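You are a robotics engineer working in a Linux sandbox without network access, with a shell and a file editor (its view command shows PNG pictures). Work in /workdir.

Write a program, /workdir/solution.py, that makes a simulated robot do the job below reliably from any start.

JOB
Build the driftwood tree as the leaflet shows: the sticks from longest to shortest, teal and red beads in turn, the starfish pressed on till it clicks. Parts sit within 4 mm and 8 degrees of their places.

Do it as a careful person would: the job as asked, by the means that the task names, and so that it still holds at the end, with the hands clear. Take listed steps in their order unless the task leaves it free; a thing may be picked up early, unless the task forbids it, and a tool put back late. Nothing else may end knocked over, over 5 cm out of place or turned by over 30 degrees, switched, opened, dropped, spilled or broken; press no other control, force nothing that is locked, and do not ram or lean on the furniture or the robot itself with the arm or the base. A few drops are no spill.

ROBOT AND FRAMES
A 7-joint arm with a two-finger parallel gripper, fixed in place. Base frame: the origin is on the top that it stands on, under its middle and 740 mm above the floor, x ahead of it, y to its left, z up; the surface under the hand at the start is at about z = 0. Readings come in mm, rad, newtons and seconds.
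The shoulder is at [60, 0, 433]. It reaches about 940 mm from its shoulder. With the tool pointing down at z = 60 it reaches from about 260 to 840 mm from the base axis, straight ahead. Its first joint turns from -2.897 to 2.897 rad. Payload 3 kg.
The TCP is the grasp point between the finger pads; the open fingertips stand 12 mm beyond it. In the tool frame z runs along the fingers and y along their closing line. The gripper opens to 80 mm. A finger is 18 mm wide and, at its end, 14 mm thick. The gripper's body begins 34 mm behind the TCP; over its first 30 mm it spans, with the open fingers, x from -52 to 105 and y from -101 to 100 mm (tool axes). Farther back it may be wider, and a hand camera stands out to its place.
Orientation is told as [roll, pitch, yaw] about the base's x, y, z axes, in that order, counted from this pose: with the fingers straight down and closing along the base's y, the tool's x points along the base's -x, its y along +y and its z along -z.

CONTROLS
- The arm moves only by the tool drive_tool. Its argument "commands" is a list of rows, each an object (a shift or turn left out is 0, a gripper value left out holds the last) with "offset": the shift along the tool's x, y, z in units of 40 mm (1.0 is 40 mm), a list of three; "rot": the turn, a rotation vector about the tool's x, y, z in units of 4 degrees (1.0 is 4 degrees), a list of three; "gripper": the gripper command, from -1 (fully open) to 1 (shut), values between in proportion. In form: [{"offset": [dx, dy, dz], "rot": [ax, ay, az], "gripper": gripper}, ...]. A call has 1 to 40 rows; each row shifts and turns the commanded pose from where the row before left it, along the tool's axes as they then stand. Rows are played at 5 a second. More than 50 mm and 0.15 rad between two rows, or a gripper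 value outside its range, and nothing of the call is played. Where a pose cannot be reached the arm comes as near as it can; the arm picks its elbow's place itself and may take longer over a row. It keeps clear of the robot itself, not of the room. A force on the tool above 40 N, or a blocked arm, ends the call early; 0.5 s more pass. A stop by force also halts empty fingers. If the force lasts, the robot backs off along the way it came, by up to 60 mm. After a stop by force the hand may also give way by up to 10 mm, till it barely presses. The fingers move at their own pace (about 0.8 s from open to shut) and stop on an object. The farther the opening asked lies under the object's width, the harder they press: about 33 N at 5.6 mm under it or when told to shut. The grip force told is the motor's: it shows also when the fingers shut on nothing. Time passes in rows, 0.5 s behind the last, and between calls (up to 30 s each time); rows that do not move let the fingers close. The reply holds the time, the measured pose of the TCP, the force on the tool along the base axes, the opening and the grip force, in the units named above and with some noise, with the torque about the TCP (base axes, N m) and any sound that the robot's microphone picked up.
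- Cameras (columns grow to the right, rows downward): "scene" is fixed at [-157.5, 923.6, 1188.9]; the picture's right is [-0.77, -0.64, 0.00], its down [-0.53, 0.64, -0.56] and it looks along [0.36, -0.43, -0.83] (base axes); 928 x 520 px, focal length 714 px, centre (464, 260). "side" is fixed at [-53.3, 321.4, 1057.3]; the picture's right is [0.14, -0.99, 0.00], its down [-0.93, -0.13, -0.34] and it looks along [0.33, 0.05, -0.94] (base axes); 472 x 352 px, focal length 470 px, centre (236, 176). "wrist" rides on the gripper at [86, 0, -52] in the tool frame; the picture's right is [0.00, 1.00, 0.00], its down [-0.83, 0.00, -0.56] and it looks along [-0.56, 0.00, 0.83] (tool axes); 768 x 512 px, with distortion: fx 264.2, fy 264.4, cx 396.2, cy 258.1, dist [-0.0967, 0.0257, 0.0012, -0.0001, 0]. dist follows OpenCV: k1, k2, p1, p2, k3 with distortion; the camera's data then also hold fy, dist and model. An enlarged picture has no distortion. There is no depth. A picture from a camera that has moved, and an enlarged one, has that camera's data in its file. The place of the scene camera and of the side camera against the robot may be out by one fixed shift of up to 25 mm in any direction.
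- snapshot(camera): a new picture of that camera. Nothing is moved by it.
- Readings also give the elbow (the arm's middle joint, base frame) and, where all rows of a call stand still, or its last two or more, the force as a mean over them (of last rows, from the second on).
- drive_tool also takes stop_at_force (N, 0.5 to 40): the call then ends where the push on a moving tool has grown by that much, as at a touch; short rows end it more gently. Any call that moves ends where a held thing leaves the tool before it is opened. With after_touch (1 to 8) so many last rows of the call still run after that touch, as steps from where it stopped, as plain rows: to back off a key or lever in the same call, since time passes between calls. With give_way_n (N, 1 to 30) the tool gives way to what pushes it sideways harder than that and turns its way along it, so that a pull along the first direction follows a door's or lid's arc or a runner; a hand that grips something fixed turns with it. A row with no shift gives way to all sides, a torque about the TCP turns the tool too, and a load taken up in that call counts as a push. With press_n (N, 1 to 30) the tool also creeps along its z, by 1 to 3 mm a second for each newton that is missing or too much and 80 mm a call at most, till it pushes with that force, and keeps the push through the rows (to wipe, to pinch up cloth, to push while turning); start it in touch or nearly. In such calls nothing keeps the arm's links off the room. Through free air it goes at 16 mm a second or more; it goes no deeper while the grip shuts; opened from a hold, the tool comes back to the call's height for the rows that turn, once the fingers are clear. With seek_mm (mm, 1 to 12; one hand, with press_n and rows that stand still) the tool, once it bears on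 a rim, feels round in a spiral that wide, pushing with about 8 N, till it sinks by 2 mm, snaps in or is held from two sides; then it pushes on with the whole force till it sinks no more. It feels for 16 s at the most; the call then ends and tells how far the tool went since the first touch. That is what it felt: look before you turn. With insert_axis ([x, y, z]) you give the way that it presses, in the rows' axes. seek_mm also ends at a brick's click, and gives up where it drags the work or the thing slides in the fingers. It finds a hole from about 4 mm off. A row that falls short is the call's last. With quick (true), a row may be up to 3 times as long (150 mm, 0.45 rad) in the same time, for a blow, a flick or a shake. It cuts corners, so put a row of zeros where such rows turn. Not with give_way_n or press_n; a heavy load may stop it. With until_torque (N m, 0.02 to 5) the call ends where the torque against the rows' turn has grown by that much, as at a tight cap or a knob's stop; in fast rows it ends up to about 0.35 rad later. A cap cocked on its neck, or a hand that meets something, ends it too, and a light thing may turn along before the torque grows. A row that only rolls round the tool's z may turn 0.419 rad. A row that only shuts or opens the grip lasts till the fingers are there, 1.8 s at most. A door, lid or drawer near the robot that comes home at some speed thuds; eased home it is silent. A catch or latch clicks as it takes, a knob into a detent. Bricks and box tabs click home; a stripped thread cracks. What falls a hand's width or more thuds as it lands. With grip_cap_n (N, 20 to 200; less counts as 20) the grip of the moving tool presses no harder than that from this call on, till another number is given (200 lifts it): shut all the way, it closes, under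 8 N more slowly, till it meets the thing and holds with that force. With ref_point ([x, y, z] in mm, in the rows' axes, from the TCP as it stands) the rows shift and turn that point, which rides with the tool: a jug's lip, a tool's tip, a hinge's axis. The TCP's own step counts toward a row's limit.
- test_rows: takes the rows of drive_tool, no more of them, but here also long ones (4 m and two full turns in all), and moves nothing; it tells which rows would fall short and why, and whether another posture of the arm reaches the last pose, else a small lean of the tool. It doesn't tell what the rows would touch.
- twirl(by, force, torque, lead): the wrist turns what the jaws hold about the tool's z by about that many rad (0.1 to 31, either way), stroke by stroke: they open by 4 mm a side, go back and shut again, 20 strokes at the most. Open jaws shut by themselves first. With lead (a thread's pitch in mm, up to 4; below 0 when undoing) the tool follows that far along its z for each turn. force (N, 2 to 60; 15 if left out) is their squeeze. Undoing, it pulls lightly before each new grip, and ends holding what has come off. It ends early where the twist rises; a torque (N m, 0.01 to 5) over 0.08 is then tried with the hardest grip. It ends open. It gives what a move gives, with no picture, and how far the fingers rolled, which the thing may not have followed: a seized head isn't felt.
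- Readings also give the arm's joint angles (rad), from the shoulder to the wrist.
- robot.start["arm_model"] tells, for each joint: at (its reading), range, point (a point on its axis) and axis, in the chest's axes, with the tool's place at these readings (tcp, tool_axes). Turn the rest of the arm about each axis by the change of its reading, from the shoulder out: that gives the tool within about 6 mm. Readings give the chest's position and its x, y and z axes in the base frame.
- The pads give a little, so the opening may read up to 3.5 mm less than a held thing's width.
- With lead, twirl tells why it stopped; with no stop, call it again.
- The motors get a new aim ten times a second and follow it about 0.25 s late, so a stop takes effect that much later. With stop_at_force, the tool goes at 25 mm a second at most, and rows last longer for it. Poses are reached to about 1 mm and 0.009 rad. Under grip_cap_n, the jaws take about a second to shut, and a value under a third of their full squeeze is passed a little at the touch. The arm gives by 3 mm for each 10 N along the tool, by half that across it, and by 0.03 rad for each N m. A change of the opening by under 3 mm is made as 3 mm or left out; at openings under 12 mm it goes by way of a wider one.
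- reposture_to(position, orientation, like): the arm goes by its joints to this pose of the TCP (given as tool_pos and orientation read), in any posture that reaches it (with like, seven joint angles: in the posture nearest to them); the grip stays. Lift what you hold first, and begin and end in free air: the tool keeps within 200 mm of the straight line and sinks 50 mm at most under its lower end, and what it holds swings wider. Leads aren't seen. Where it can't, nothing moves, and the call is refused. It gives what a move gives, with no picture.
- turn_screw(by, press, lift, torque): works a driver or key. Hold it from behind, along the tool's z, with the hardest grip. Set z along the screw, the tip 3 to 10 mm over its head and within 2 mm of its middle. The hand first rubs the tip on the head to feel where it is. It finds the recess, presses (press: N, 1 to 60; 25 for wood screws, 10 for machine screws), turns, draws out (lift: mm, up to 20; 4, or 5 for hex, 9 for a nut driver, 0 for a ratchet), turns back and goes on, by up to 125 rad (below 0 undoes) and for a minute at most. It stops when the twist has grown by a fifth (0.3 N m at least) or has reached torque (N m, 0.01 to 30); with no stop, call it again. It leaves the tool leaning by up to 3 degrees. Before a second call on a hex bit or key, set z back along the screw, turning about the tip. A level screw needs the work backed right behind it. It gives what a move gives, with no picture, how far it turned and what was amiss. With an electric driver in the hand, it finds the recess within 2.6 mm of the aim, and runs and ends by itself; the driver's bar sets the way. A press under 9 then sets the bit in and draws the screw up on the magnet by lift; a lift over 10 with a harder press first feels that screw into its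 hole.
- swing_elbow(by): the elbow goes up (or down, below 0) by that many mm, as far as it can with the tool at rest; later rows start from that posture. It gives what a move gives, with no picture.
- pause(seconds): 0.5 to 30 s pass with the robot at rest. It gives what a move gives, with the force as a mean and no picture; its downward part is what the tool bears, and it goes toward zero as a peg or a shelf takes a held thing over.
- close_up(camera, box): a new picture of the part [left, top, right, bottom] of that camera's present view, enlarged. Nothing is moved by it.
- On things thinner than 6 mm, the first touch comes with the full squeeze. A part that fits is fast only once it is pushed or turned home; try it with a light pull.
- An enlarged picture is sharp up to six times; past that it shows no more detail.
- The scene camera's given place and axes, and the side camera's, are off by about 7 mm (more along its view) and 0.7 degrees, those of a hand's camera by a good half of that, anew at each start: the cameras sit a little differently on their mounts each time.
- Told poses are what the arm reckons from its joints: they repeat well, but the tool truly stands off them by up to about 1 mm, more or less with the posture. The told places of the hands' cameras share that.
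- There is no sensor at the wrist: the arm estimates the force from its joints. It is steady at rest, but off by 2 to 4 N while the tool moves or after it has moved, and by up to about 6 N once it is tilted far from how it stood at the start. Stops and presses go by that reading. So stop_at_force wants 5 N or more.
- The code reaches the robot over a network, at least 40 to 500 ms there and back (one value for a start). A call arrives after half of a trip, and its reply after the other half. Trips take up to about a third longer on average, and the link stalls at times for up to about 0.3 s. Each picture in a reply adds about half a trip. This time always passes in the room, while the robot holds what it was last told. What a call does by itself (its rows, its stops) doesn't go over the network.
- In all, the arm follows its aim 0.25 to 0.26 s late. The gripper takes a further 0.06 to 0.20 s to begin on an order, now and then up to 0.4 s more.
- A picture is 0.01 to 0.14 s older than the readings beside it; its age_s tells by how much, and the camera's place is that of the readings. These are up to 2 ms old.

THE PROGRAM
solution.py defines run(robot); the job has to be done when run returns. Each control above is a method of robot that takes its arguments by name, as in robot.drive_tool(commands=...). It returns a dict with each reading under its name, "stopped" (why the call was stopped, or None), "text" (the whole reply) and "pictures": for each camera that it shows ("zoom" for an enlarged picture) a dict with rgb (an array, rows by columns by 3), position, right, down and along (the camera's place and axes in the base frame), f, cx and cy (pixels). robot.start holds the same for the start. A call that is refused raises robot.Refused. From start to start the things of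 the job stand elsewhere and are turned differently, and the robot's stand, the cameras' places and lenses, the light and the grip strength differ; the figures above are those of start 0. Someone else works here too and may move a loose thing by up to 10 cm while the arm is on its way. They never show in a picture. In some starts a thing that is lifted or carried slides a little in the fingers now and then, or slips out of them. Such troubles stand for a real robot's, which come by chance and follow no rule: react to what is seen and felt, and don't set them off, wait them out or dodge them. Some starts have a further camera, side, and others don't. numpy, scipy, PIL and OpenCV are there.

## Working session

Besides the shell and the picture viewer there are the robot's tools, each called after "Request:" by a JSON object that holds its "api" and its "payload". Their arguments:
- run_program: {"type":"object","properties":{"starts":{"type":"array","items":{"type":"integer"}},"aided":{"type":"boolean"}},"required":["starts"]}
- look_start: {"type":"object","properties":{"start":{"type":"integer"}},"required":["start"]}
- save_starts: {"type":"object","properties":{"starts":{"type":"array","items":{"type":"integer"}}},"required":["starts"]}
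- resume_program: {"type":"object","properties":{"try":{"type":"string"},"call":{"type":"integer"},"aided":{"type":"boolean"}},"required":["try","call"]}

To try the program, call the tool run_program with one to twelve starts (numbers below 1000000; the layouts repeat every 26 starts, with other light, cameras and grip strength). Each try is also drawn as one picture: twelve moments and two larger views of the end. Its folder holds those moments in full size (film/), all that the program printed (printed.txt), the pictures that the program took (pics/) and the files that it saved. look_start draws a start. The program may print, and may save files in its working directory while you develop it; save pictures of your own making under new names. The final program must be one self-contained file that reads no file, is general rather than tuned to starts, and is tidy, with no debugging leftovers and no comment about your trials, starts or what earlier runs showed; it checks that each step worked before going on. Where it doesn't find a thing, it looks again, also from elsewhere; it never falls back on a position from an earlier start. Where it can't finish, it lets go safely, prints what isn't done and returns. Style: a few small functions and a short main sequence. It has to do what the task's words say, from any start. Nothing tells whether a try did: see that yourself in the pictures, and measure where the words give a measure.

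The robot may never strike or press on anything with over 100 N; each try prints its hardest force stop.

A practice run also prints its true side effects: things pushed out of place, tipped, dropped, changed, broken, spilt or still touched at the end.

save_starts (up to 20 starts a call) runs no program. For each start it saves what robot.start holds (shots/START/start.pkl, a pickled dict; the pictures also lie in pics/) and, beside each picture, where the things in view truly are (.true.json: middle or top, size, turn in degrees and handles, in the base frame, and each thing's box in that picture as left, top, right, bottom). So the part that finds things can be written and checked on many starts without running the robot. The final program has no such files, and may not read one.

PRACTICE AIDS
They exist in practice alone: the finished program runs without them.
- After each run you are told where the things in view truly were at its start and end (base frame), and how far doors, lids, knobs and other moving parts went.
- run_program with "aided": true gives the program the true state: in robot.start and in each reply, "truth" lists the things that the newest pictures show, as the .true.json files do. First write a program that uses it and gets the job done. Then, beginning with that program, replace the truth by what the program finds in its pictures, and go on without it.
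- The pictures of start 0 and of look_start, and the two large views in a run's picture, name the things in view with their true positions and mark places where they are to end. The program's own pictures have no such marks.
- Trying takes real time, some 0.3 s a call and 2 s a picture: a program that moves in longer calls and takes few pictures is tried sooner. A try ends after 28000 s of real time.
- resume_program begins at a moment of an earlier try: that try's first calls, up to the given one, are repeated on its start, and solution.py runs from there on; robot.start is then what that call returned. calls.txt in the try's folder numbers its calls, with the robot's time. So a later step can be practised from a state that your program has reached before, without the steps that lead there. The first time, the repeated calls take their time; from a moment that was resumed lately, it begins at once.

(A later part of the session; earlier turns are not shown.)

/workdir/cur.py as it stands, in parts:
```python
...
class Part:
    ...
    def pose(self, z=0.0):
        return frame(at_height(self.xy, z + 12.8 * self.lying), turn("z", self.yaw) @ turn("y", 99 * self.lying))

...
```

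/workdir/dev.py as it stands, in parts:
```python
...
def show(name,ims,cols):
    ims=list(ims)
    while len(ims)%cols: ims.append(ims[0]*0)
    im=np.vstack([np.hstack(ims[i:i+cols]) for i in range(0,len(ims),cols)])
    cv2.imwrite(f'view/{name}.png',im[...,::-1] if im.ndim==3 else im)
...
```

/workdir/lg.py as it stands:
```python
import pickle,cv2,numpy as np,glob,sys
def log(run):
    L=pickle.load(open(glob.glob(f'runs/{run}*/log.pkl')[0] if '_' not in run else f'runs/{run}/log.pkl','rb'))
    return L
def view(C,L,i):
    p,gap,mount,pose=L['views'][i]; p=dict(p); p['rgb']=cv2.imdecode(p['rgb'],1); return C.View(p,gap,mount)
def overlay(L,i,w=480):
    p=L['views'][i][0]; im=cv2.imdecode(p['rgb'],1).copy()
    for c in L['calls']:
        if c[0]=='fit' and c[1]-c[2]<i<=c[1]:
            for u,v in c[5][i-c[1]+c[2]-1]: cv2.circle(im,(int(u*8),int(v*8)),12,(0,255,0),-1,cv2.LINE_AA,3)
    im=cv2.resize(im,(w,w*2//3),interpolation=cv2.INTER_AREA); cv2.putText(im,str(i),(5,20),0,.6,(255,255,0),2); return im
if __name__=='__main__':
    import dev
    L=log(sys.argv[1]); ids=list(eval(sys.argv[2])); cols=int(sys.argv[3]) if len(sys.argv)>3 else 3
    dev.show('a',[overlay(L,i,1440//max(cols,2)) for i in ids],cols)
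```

```bash
cd /workdir; for d in runs/013_*; do echo == $d; grep -E "TROUBLE|LOST|NOT SIT|Error|reply|click" $d/debug.txt | grep -vE "(add|thread|pick|held|enter|move_aside) TROUBLE|None thud" | cut -c1-170 | head -12; done
```

```text
== runs/013_start0
  139.4    reply stopped in row 1: the force on the tool changed by as much as was asked; the commanded pose now lies on the row's line, as far along as the tool got None
  139.4 TROUBLE the fingers met something above the stick
  301.1    reply stopped in row 16: the held thing left the tool; the commanded pose is now the measured one thud [164.4, 433.0, 365.2] [2.3, -0.9, -3.3] 0.0 []
  301.1 TROUBLE the arm was stopped: stopped in row 16: the held thing left the tool; the commanded pose is now the measured one
  302.7 LOST <stick258 [226.4 440.5] -173> <pose [164.5 433.  365. ] [110.  35.]>
  448.6    reply stopped in row 4: the held thing left the tool; the commanded pose is now the measured one None [332.4, 108.9, 40.0] [-1.1, 0.0, -0.1] 0.0 []
  448.6 TROUBLE the arm was stopped: stopped in row 4: the held thing left the tool; the commanded pose is now the measured one
  450.2 LOST <stick228 [269.3 109.4] 180> <pose [332.3 108.7  40. ] [-22.  35.]>
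  677.8 TROUBLE the hand does not fit around the stick
  689.4 TROUBLE the hand does not fit around the stick
  812.7 TROUBLE the hand does not fit around the stick
  822.8 TROUBLE the hand does not fit around the stick
== runs/013_start1
== runs/013_start2
  148.1 TROUBLE the fingers did not close on the stick
  543.3 TROUBLE the fingers did not close on the stick
 1018.7    reply stopped in row 4: the force on the tool changed by as much as was asked; the commanded pose now lies on the row's line, as far along as the tool got None
 1021.9    reply None snap [299.4, 297.4, 285.5] [-3.7, -0.9, 17.8] 36.5 []
 1023.7    reply stopped in row 1: the force on the tool passed its limit at 44 N (the readings are from after the stop); the commanded pose is now the measured one None 
 1026.2    reply stopped in row 1: the force on the tool passed its limit at 50 N (the readings are from after the stop); the commanded pose is now the measured one None 
 1028.0    reply stopped in row 1: the force on the tool passed its limit at 45 N (the readings are from after the stop); the commanded pose is now the measured one None 
 1029.7    reply stopped in row 1: the force on the tool passed its limit at 56 N (the readings are from after the stop); the commanded pose is now the measured one None 
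 1030.9    reply stopped in row 1: the force on the tool passed its limit at 40 N (the readings are from after the stop); the commanded pose is now the measured one None 
 1032.0    reply stopped in row 1: the force on the tool passed its limit at 43 N (the readings are from after the stop); the commanded pose is now the measured one None 
 1033.0    reply stopped in row 1: the force on the tool passed its limit at 45 N (the readings are from after the stop); the commanded pose is now the measured one None 
 1034.1    reply stopped in row 1: the force on the tool passed its limit at 48 N (the readings are from after the stop); the commanded pose is now the measured one None 
== runs/013_start3
  231.4    reply stopped in row 4: the force on the tool changed by as much as was asked; the commanded pose now lies on the row's line, as far along as the tool got None
  716.4    reply stopped in row 1: the force on the tool changed by as much as was asked; the commanded pose now lies on the row's line, as far along as the tool got None
  725.3    reply stopped in row 1: the force on the tool changed by as much as was asked; the commanded pose now lies on the row's line, as far along as the tool got None
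  733.7    reply stopped in row 1: the force on the tool changed by as much as was asked; the commanded pose now lies on the row's line, as far along as the tool got None
  739.6    reply stopped in row 1: the force on the tool changed by as much as was asked; the commanded pose now lies on the row's line, as far along as the tool got None
  749.0    reply stopped in row 1: the force on the tool changed by as much as was asked; the commanded pose now lies on the row's line, as far along as the tool got None
  801.6 TROUBLE the fingers did not close on the stick
  834.0 TROUBLE the fingers did not close on the stick
  998.0 TROUBLE the fingers did not close on the stick
 1032.4 TROUBLE the fingers did not close on the stick
== runs/013_start4
== runs/013_start5
  340.7    reply stopped in row 2: the force on the tool changed by as much as was asked; the commanded pose now lies on the row's line, as far along as the tool got None
  347.2 NOT SITTING
  367.7    reply stopped in row 1: the force on the tool changed by as much as was asked; the commanded pose now lies on the row's line, as far along as the tool got None
  367.7 TROUBLE the fingers met something above the teal
  579.1 TROUBLE the fingers did not close on the stick
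  738.2 TROUBLE the rod is not where it was seen
  780.8 TROUBLE the stick is not where it was seen
AttributeError: 'NoneType' object has no attribute 'kind'
== runs/013_start6
  499.4    reply stopped in row 7: the held thing left the tool; the commanded pose is now the measured one None [441.4, 18.0, 137.3] [1.1, -1.1, -4.1] 0.0 []
  499.4 TROUBLE the arm was stopped: stopped in row 7: the held thing left the tool; the commanded pose is now the measured one
  501.0 LOST <stick198 [434.3 -44.1] 84> <pose [441.6  18.3 137.1] [81. 35.]>
  591.7    reply stopped in row 1: the force on the tool changed by as much as was asked; the commanded pose now lies on the row's line, as far along as the tool got None
  598.2    reply stopped in row 1: the force on the tool changed by as much as was asked; the commanded pose now lies on the row's line, as far along as the tool got None
  604.5    reply stopped in row 1: the force on the tool changed by as much as was asked; the commanded pose now lies on the row's line, as far along as the tool got None
  611.2    reply stopped in row 1: the force on the tool changed by as much as was asked; the commanded pose now lies on the row's line, as far along as the tool got None
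  659.4 TROUBLE the fingers did not close on the stick
  692.3 TROUBLE the fingers did not close on the stick
  931.4 TROUBLE the fingers did not close on the stick
  964.2 TROUBLE the fingers did not close on the stick
== runs/013_start7
```

```bash
cd /workdir && for s in 1 4 7; do ls runs/013_start$s; cat runs/013_start$s/printed.txt | tail -5; cut -c1-150 runs/013_start$s/debug.txt; done; free -m; nproc; dmesg 2>/dev/null | tail -5; grep -E "survey|best_dir|star_in|true_mount" runs/013_start[02]/debug.txt | cut -c1-150 | head -12
```

```text
calls.txt
debug.txt
film
film.png
pics
printed.txt
solution.py
   81.8 true_mount () -> <pose [ 0.3 -4.6  2.3] [ 175. -180.]> [1.4s, view 13]
calls.txt
debug.txt
film
film.png
pics
printed.txt
solution.py
calls.txt
debug.txt
film
film.png
pics
printed.txt
solution.py
               total        used        free      shared  buff/cache   available
Mem:            3984         314        3583          13         309        3670
Swap:              0           0           0
2
runs/013_start0/debug.txt:   81.0 true_mount () -> <pose [ 0.7 -2.6 -5.5] [ 178. -180.]> [1.3s, view 13]
runs/013_start0/debug.txt:   81.0 star_in () -> <star [ 231.9 -160. ] 150 lying> [15.9s, view 13]
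runs/013_start0/debug.txt:   81.0 survey () -> True [63.9s, view 13]
runs/013_start0/debug.txt:   81.0 best_direction () -> 60 [9.5s, view 13]
runs/013_start0/debug.txt:  158.9 star_in () -> <star [ 231.9 -161. ] 150 lying> [2.9s, view 16]
runs/013_start0/debug.txt:  768.3 star_in () -> <star [ 11.4 501.1] 100 lying> [12.1s, view 88]
runs/013_start0/debug.txt:  768.3 survey () -> True [32.2s, view 88]
runs/013_start2/debug.txt:   87.0 true_mount () -> <pose [ 0.7 -2.  -0.2] [ 178. -180.]> [1.2s, view 13]
runs/013_start2/debug.txt:   87.0 star_in () -> <star [547.9 -45.6] 190 lying> [13.0s, view 13]
runs/013_start2/debug.txt:   87.0 survey () -> True [61.3s, view 13]
runs/013_start2/debug.txt:   87.0 best_direction () -> 24 [9.1s, view 13]
runs/013_start2/debug.txt:  975.3 star_in () -> <star [548.8 -45.2] 190 lying> [2.3s, view 124]
```

```bash
cd /workdir && cat > dbg.sh <<'E'
# usage: dbg.sh run t0 t1
awk -v a=$2 -v b=$3 '$1>=a && $1<=b' runs/$1/debug.txt | grep -vE "^ *[0-9.]+ (add|thread|enter|recover|move_aside|pick|held) TROUBLE|fit share (1.00|0.9)|(add|thread|enter) \(" | sed -E 's/; the commanded pose[a-zA-Z,'"'"' ]*//; s/np.float64//g; s/ \[[0-9.]+s, view/ [v/; s/the force on the tool changed by as much as was asked/touch/; s/(measured|held|pick) \(.*\) ->/\1/' | cut -c1-${4:-170}
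E
sh dbg.sh 013_start5 90 370
```

```text
  131.2 look_at (<stick78 [ 192.6 -136.4] 47>) -> None [v 14]
  133.9 first_reachable () -> (<stick78 [ 192.6 -136.4] 47>, <grasp at [-0.   0.  16.8] rv [ 0. 35.  0.] w 28.0 r 4.00>, (<pose [ 197.8 -149.4   16.8] [69. 35.]>)) [v 14]
  137.5 measured <stick78 [ 192.  -136.4] 47> [v 15]
  145.7    joints [-0.1  -0.    0.08 -0.01 -0.05  0.06  0.02]
  151.5 pick True [v 15]
  162.7 first_reachable () -> (<stick78 [190. 378.] 71>, <grasp at [ 0.  -0.2 17.6] rv [ 0.  35.   0.3] w 26.1 r 4.10>, (<pose [190.2 378.   17.6] [-0. 35.]>)) [v 15]
  170.1    reply None thud [190.3, 378.2, 16.8] [-1.6, 3.3, -2.4] 41.2 []
  174.0 put_down () -> None [v 15]
  174.0 move_aside (<stick78 [190. 378.] 71>) -> True [v 15]
  182.9 star_in () -> <star [ 441. -159.] 130> [v 16]
  182.9 look_at (<star [ 441. -159.] 130>) -> None [v 16]
  192.1 first_reachable () -> (<star [ 441. -159.] 310>, <grasp at [-0.  0. 46.] rv [0. 0. 0.] w 64.0 r 4.00>, (<pose [ 441. -159.   46.] [-27.   0.]>)) [v 16]
  196.0    fit share 0.74 shift [ 5.54 -0.76 -3.58] turn [-0.2 -0.1 -2.7]
  196.0 measured <star [ 446.5 -159.8] -53> [v 17]
  205.8    joints [ 0.  0. -0. -0.  0.  0.  0.]
  211.4 pick True [v 17]
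  219.4 first_reachable () -> (<star [404. 418.] 51>, <grasp at [ 0.  -0.3 46.4] rv [0.3 0.2 0. ] w 62.1 r 4.00>, (<pose [404.3 417.8  46.4] [0. 0.]>)) [v 17]
  231.1 put_down () -> None [v 17]
  231.1 move_aside (<star [404. 418.] 51>) -> True [v 17]
  235.8 look_at (<trunk [409.6  39.4] 0>) -> None [v 18]
  243.1 first_reachable () -> (<trunk [409.6  39.4] 300>, <grasp at [ 0.   0.  16.7] rv [ 0. 42.  0.] w 31.0 r 4.00>, (<pose [409.6  39.4  16.7] [-66.  42.]>)) [v 18]
  247.1 measured <trunk [409.5  40.8] 300> [v 19]
  256.3    joints [ 0.24  0.   -0.2  -0.02  0.17  0.11 -0.1 ]
  261.6 pick True [v 19]
  265.0 held <grasp at [ 0.5  0.3 17.4] rv [ 0.3 42.  -0. ] w 29.9 r 4.09> [v 20]
  268.7    fit share 0.85 shift [-0.11 -0.18  0.  ] turn [0. 0. 0.]
  268.7 rod_fit () -> [366.45 181.03] [v 22]
  268.7 held <grasp at [ 0.4  0.3 17.1] rv [ 0.3 42.  -0. ] w 29.9 r 4.09> [v 23]
  279.8    reply None thud [366.7, 182.1, 183.7] [-2.7, 4.6, 1.3] 43.8 []
  288.4    sits {'stick': (0.72), 'trunk': (0.29), 'teal': (0.85), 'red': (1.08)}
  288.4 sits () -> True [v 24]
  299.7 look_at (<stick258 [625.  172.2] 138>) -> None [v 25]
  306.6 first_reachable () -> (<stick258 [625.  172.2] 318>, <grasp at [-60.    0.   13.8] rv [0. 0. 0.] w 28.0 r 4.00>, (<pose [580.6 212.5  13.8] [-64.   0.]>)) [v 25]
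  310.4 measured <stick258 [625.2 172.3] 318> [v 26]
  318.7    joints [ 0.1   0.   -0.07 -0.    0.21  0.01 -0.15]
  323.9 pick True [v 26]
  326.7 held <grasp at [-59.7  -0.4  13.4] rv [-0.  -0.  -0.3] w 24.6 r 4.11> [v 27]
  330.4    fit share 0.41 shift [-0.16  0.14  0.  ] turn [0. 0. 0.]
  330.4 rod_fit () -> [366.47 187.35] [v 29]
  330.4 held <grasp at [-59.6   0.3  13.3] rv [-0.  -0.  -0.3] w 24.6 r 4.11> [v 30]
  340.7    reply stopped in row 2: touch[335.7, 240.9, 234.2] [-4.7, 2.7, 5.2] 24.6 []
  347.2    sits {'stick': (0.76), 'trunk': (0.31), 'teal': (0.86), 'red': (1.05)}
  347.2 sits () -> False [v 31]
  347.2 NOT SITTING
  350.0 look_at (<teal [517.9 223.2] 0>) -> None [v 32]
  355.2 first_reachable () -> (<teal [517.9 223.2] 30>, <grasp at [ 0.   0.  16.7] rv [ 0. 42.  0.] w 22.0 r 4.00>, (<pose [517.9 223.2  16.7] [ 4. 42.]>)) [v 32]
  359.4 measured <teal [517.5 222.8] 30> [v 33]
  367.7    reply stopped in row 1: touch[517.7, 223.1, 27.7] [-2.0, 3.8, 0.5] 35.4 []
  367.7 TROUBLE the fingers met something above the teal
```

View /workdir/runs/013_start5/film.png

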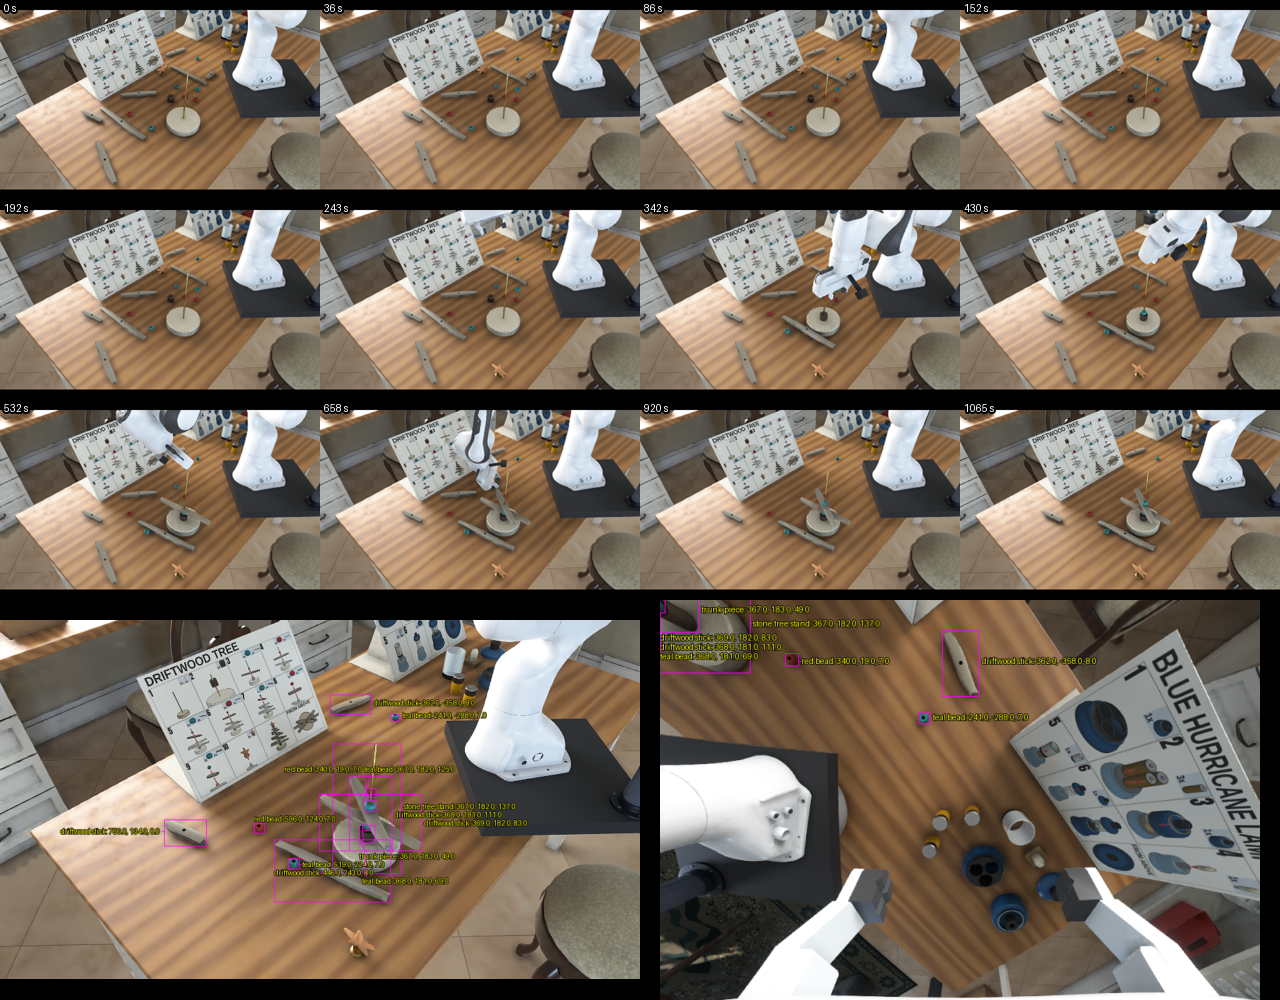

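```bash
cd /workdir && grep -h -B1 "rod_fit" runs/013_start*/debug.txt | grep share | awk '{print $4}' | sort | tr '\n' ' '; echo; grep -B1 rod_fit runs/013_start5/debug.txt | cut -c1-80 | grep -v "^--"; python3 lg.py 013_start5 '[21,22,27,28,29,30]'
```

```text
0.27 0.41 0.66 0.70 0.70 0.79 0.81 0.83 0.85 0.85 0.86 0.87 0.91 0.91 0.92 0.92 0.93 0.94 0.94 0.95 0.95 0.95 0.95 0.96 0.96 0.96 0.96 0.97 0.98 0.98 0.98 0.98 0.99 0.99 0.99 1.00 1.00 1.00 1.00 1.00 1.00 1.00 1.00 1.00 1.00 
  268.7    fit share 0.85 shift [-0.11 -0.18  0.  ] turn [0. 0. 0.]
  268.7 rod_fit () -> [366.45 181.03] [0.2s, view 22]
  330.4    fit share 0.41 shift [-0.16  0.14  0.  ] turn [0. 0. 0.]
  330.4 rod_fit () -> [366.47 187.35] [0.2s, view 29]
  408.3    fit share 1.00 shift [ 0.07 -0.24  0.  ] turn [0. 0. 0.]
  408.3 rod_fit () -> [366.54 180.62] [0.2s, view 38]
  476.9    fit share 0.85 shift [ 0.06 -0.38  0.  ] turn [0. 0. 0.]
  476.9 rod_fit () -> [366.61 181.73] [0.2s, view 45]
  533.5    fit share 0.98 shift [ 0.1  -0.41  0.  ] turn [0. 0. 0.]
  533.5 rod_fit () -> [366.71 180.82] [0.2s, view 52]
  619.6    fit share 0.91 shift [0.58 0.14 0.  ] turn [0. 0. 0.]
  619.6 rod_fit () -> [367.79 180.46] [0.2s, view 61]
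  674.5    fit share 0.96 shift [-0.24 -0.24  0.  ] turn [0. 0. 0.]
  674.5 rod_fit () -> [366.55 180.72] [0.2s, view 68]
  738.2    fit share 0.27 shift [ 0.35 -0.39  0.  ] turn [0. 0. 0.]
  738.2 rod_fit () -> None [0.2s, view 75]
```

View /workdir/view/a.png

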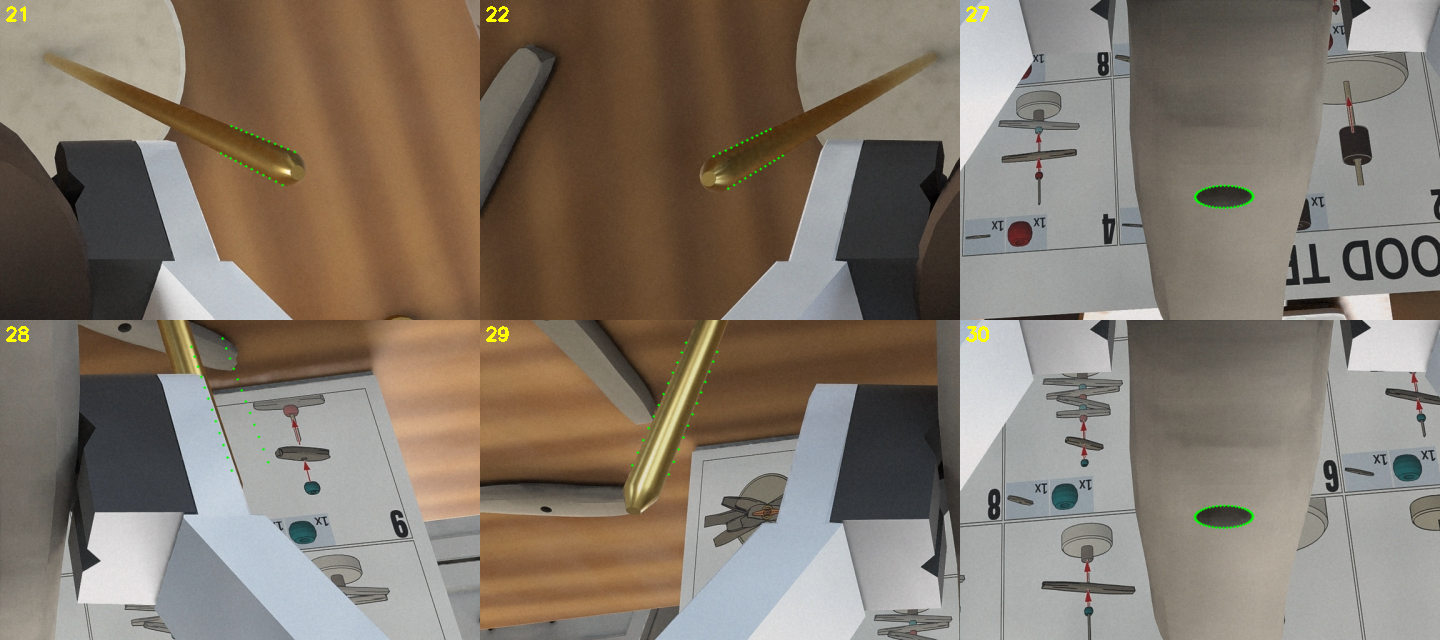

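```bash
cd /workdir && cat > slides.py <<'E'
import re,sys,glob,numpy as np
for f in sorted(glob.glob(f'runs/{sys.argv[1]}*/debug.txt')):
    nom=None; out=[]
    for l in open(f):
        m=re.search(r'<(\w+) .*<grasp at \[(.*?)\] rv \[(.*?)\] w (\S+)',l)
        if not m: continue
        g=np.array(m[2].split(),float)
        if 'first_reach' in l: nom=g; first=True
        if ' held' in l and nom is not None:
            d=g-nom
            if abs(d).max()>1.8: out.append(f'{l.split()[0]} {m[1]} off {nom[0]:.0f} tilt {m[3].split()[1]} w {m[4]} d {np.round(d,1)}')
            nom=g
    print(f[5:-10],*out,sep='\n   ')
E
python3 slides.py 013; sh dbg.sh 013_start6 560 700 150
```

```text
013_start0
   488.3 stick228 off 63 tilt 35. w 22.5 d [0.8 0.2 2.3]
   645.9 teal off 0 tilt 42. w 20.0 d [ 1.8  0.  -1.9]
013_start1
013_start2
013_start3
   703.0 teal off 0 tilt 41.7 w 20.8 d [ 5.1  0.2 -0.3]
013_start4
013_start5
013_start6
   582.8 teal off 0 tilt 41.6 w 20.7 d [ 3.8 -0.   0. ]
013_start7
  564.7 first_reachable () -> (<teal [ 254.  -480.3] 285>, <grasp at [ 0.   0.  16.7] rv [ 0. 42.  0.] w 22.0 r 4.00>, (<pose [ 254.  -480.3   16.7] [
  568.4 measured <teal [ 254.1 -479.1] 285> [v 71]
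  575.6    joints [ 0.01  0.   -0.02  0.    0.02  0.   -0.01]
  580.6 pick True [v 71]
  582.8    fit share 0.79 shift [ 0.2  -0.09  0.2 ] turn [0. 0. 0.]
  582.8 held <grasp at [ 3.8 -0.  16.7] rv [-0.2 41.6  0.2] w 20.7 r 4.09> [v 72]
  585.8 rod_fit () -> [ 353.84 -326.53] [v 74]
  585.8    fit share 0.88 shift [-0.01  0.29  0.95] turn [0. 0. 0.]
  585.8 held <grasp at [ 4.   0.2 16. ] rv [-0.2 41.6  0.2] w 20.7 r 4.09> [v 75]
  591.7    reply stopped in row 1: touch[356.3, -329.8, 292.8] [0.7, -3.0, 2.2] 19.9 []
  592.5    fit share 0.83 shift [0.35 0.48 0.61] turn [0. 0. 0.]
  592.5 held <grasp at [ 2.7  0.4 15.3] rv [-0.2 41.6  0.2] w 20.7 r 4.09> [v 76]
  598.2    reply stopped in row 1: touch[355.7, -328.3, 288.9] [-0.6, -3.2, 1.7] 19.9 []
  599.0    fit share 0.83 shift [ 0.31  0.14 -0.  ] turn [0. 0. 0.]
  599.0 held <grasp at [ 2.8  0.1 15.3] rv [-0.2 41.6  0.2] w 20.7 r 4.09> [v 77]
  604.5    reply stopped in row 1: touch[358.2, -329.0, 291.7] [-0.5, -3.8, 1.7] 19.7 []
  605.3    fit share 0.83 shift [0.25 0.22 0.21] turn [0. 0. 0.]
  605.3 held <grasp at [ 3.2  0.2 15.1] rv [-0.2 41.6  0.2] w 20.7 r 4.09> [v 78]
  611.2    reply stopped in row 1: touch[356.2, -327.8, 288.9] [-0.9, -2.2, 2.4] 19.7 []
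  612.0    fit share 0.83 shift [0.49 0.15 0.05] turn [0. 0. 0.]
  612.0 held <grasp at [ 3.1  0.1 15.1] rv [-0.2 41.6  0.2] w 20.7 r 4.09> [v 79]
  631.9    sits {'stick': (2.0), 'trunk': (3.15), 'teal': (0.23), 'red': (2.75)}
  631.9 sits () -> True [v 80]
  639.0 look_at (<stick168 [199.8 -94.7] 139>) -> None [v 81]
  646.0 first_reachable () -> (<stick168 [199.8 -94.7] 319>, <grasp at [63.   0.  16.8] rv [ 0. 35.  0.] w 28.0 r 4.00>, (<pose [ 247.4 -136.    16.8]
  649.6 measured <stick168 [199.7 -93.8] 319> [v 82]
  657.1    joints [ 0.07  0.   -0.04 -0.    0.09  0.01 -0.07]
  659.4 TROUBLE the fingers did not close on the stick
  665.1 recover () -> None [v 82]
  673.0 look_at (<stick168 [189.4 -84.9] 139>) -> None [v 83]
  678.8 first_reachable () -> (<stick168 [189.4 -84.9] 319>, <grasp at [63.   0.  16.8] rv [ 0. 35.  0.] w 28.0 r 4.00>, (<pose [ 237.2 -125.9   16.8]
  682.5 measured <stick168 [189.  -84.5] 319> [v 84]
  689.9    joints [ 0.05 -0.   -0.03 -0.    0.08  0.01 -0.06]
  692.3 TROUBLE the fingers did not close on the stick
  698.1 recover () -> None [v 84]
```

```bash
cd /workdir && python3 - <<'E'
import lg,dev
ims=[]
for r,ii in (('013_start6',(71,72,75,76,79,82)),('013_start3',()),):
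    L=lg.log(r); ims+=[lg.overlay(L,i) for i in ii]
dev.show('a',ims,3)
E
grep -hE "held \(<stick" runs/013_start*/debug.txt | sed -E 's/.*<(stick[0-9]+).*grasp at \[ *(-?[0-9]+).* w ([0-9.]+).*/\1 \2 \3/' | sort -u | tr '\n' ';'; grep -h joints runs/013*/debug.txt | tr -d '[]' | awk '{m=0; for(i=3;i<=9;i++){a=$i<0?-$i:$i; if(a>m)m=a}; printf "%.2f ", m}'
```

```text
stick108 14 25.3;stick138 15 24.6;stick168 -58 21.2;stick168 63 21.1;stick198 14 24.8;stick198 62 23.0;stick198 62 23.2;stick198 63 23.2;stick228 37 24.2;stick228 38 24.2;stick228 62 22.4;stick228 63 22.3;stick228 63 22.4;stick228 63 22.5;stick228 64 22.3;stick228 64 22.4;stick228 64 22.5;stick258 -59 24.6;stick258 39 24.6;stick258 61 24.5;stick258 62 24.5;stick258 62 24.6;stick258 63 24.8;stick78 0 26.2;0.02 0.08 0.42 0.40 0.16 0.14 0.13 0.06 0.06 0.02 0.19 0.14 0.10 0.03 0.01 0.07 0.04 0.27 0.76 0.78 0.00 0.03 0.04 0.00 0.21 0.06 0.77 0.04 0.05 0.12 0.02 0.30 0.28 0.12 0.03 0.11 0.07 0.39 0.39 0.27 0.29 0.10 0.00 0.24 0.21 0.16 0.02 0.20 0.12 0.10 0.01 0.00 0.01 0.24 0.07 0.30 0.22 0.11 0.08 0.02 0.09 0.08 0.11 0.04 
```

View /workdir/view/a.png

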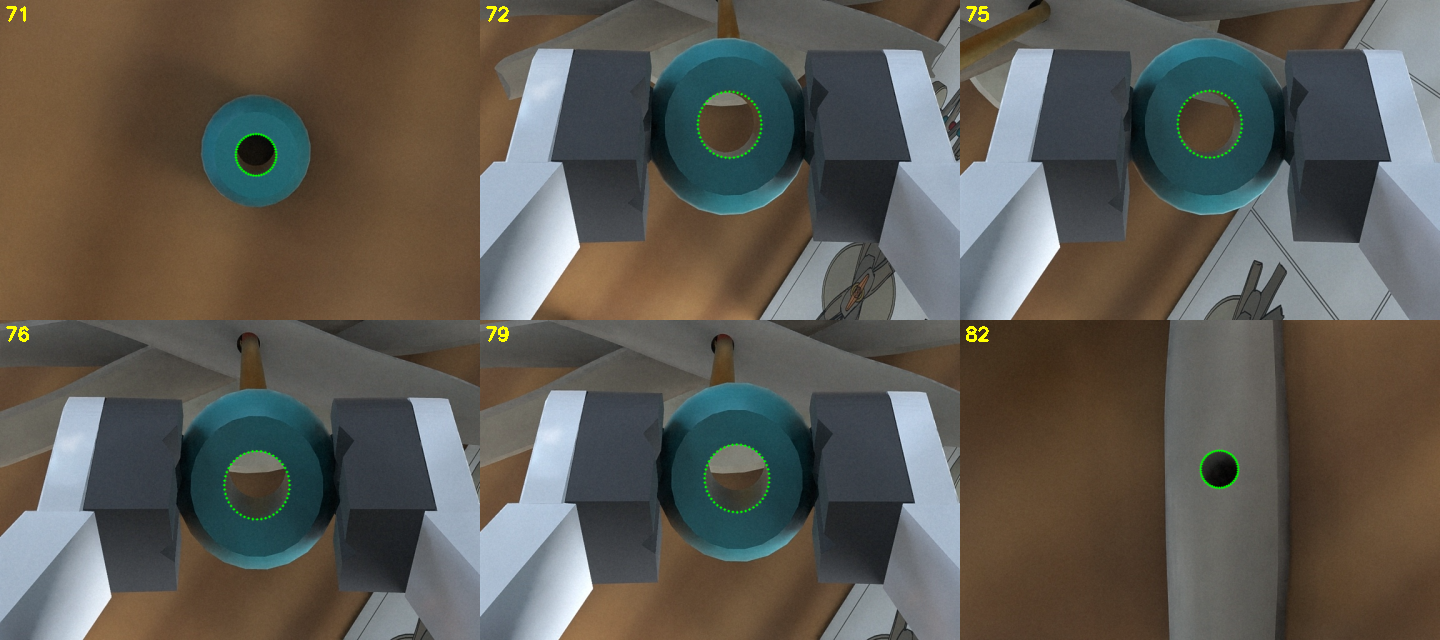

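```bash
cd /workdir && sh dbg.sh 013_start2 975 1026 150; sh dbg.sh 013_start3 215 240 150;  sh dbg.sh 013_start2 130 150 150; sh dbg.sh 013_start2 525 560 150; python3 - <<'E'
import lg,dev
L=lg.log('013_start2'); n=len(L['views']); print(n)
dev.show('a',[lg.overlay(L,i) for i in range(n-6,n)],3)
E
```

```text
  975.3 star_in () -> <star [548.8 -45.2] 190 lying> [v 124]
  975.3 look_at (<star [548.8 -45.2] 190 lying>) -> None [v 124]
  984.1 first_reachable () -> (<star [548.8 -45.2] 190 lying>, <grasp at [-6.1  0.  24.2] rv [ -0. -90.  -0.] w 40.0 r 4.00>, (<pose [524.2 -49.5  15.
  987.6    fit share 0.81 shift [-1.03 -3.02 -0.01] turn [ 0.2 -0.7 -3.5]
  987.6 measured <star [547.7 -48.2] -174 lying> [v 125]
  993.0    joints [-0.   -0.    0.01  0.    0.04 -0.   -0.04]
  998.0 pick True [v 125]
 1006.8    fit share 0.30 shift [-0.59 -0.65  0.64] turn [-0.7  0.2 -0.6]
 1006.8 held <grasp at [-5.6 -0.4 23.4] rv [ -0.3 -90.5  -0.7] w 36.8 r 4.00> [v 126]
 1010.8 rod_fit () -> [296.87 302.53] [v 128]
 1010.8    fit share 0.31 shift [-0.01 -0.13  0.54] turn [-0.7  0.  -0.6]
 1010.8 held <grasp at [-5.9  0.3 23.5] rv [ -0.4 -90.6  -0.6] w 36.8 r 4.00> [v 129]
 1018.7    reply stopped in row 4: touch[299.1, 297.1, 286.9] [-3.4, -0.2, -2.7] 36.5 []
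 1019.5    press [299.1, 297.2, 286.8] [-3.7, -0.6, 0.2] [0.3, -0.08, -0.17] 286.09999999999997 283.9089508735571
 1020.3    press [299.2, 297.2, 286.7] [-4.1, -1.0, 3.6] [0.29, -0.07, -0.17] 285.29999999999995 283.9089508735571
 1021.1    press [299.3, 297.4, 286.6] [-4.6, -1.8, 10.6] [0.26, -0.05, -0.16] 284.49999999999994 283.9089508735571
 1021.9    reply None snap [299.4, 297.4, 285.5] [-3.7, -0.9, 17.8] 36.5 []
 1021.9    press [299.4, 297.4, 285.5] [-3.7, -0.9, 17.8] [0.18, 0.05, -0.35] 283.69999999999993 283.9089508735571
 1022.8    press [299.4, 297.4, 285.5] [-5.1, -1.9, 28.0] [0.15, 0.11, -0.36] 282.8999999999999 283.9089508735571
 1023.7    reply stopped in row 1: the force on the tool passed its limit at 44 N (the readings are from after the stop)[299.4, 297.4, 285.5] [-5.0, -
 1023.7    press [299.4, 297.4, 285.5] [-5.0, -0.5, -2.0] [0.05, -0.13, -0.34] 282.0999999999999 283.9089508735571
 1024.5    press [299.5, 297.4, 285.5] [-6.2, -2.4, 12.2] [-0.06, -0.06, -0.35] 281.2999999999999 283.9089508735571
 1025.3    press [299.5, 297.4, 285.4] [-8.1, -5.1, 31.3] [-0.07, 0.03, -0.37] 280.4999999999999 283.9089508735571
  223.0 first_reachable () -> (<star [568.   2.] 90 lying>, <grasp at [-5.7 -0.1 22. ] rv [-145.6    0.6  105.8] w 37.6 r 4.00>, (<pose [568.   24.7  
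  231.4    reply stopped in row 4: touch[567.8, 24.6, 15.2] [-1.2, 0.0, 1.3] 37.2 []
  237.3 put_down () -> None [v 17]
  237.3 move_aside (<star [568.   2.] 90 lying>) -> True [v 17]
  130.5 look_at (<stick168 [320.5 405.2] -180>) -> None [v 14]
  136.8 first_reachable () -> (<stick168 [320.5 405.2] 0>, <grasp at [63.   0.  16.8] rv [ 0. 35.  0.] w 28.0 r 4.00>, (<pose [383.5 405.3  16.8] [-51
  140.1 measured <stick168 [319.8 405.6] 0> [v 15]
  145.8    joints [ 0.19  0.01 -0.19 -0.02  0.19  0.07 -0.11]
  148.1 TROUBLE the fingers did not close on the stick
  525.1 look_at (<stick168 [312.9 403.5] -179>) -> None [v 65]
  525.1 first_reachable () -> None [v 65]
  525.1 pick False [v 65]
  527.2 look_at (<stick168 [312.8 403.3] -178>) -> None [v 66]
  531.9 first_reachable () -> (<stick168 [312.8 403.3] -178>, <grasp at [63.   0.  16.5] rv [ 0. 25.  0.] w 28.0 r 4.00>, (<pose [249.3 420.4  16.5] [
  535.6 measured <stick168 [312.3 403.6] -178> [v 67]
  540.6    joints [-0.18 -0.06  0.07 -0.13 -0.76  0.13  0.62]
  543.3 TROUBLE the fingers did not close on the stick
  548.7 recover () -> None [v 67]
  555.7 look_at (<stick168 [317.6 422.4] -178>) -> None [v 68]
  559.9 first_reachable () -> (<stick168 [317.6 422.4] -178>, <grasp at [63.   0.  16.5] rv [ 0. 25.  0.] w 28.0 r 4.00>, (<pose [254.7 420.4  16.5] [
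131
```

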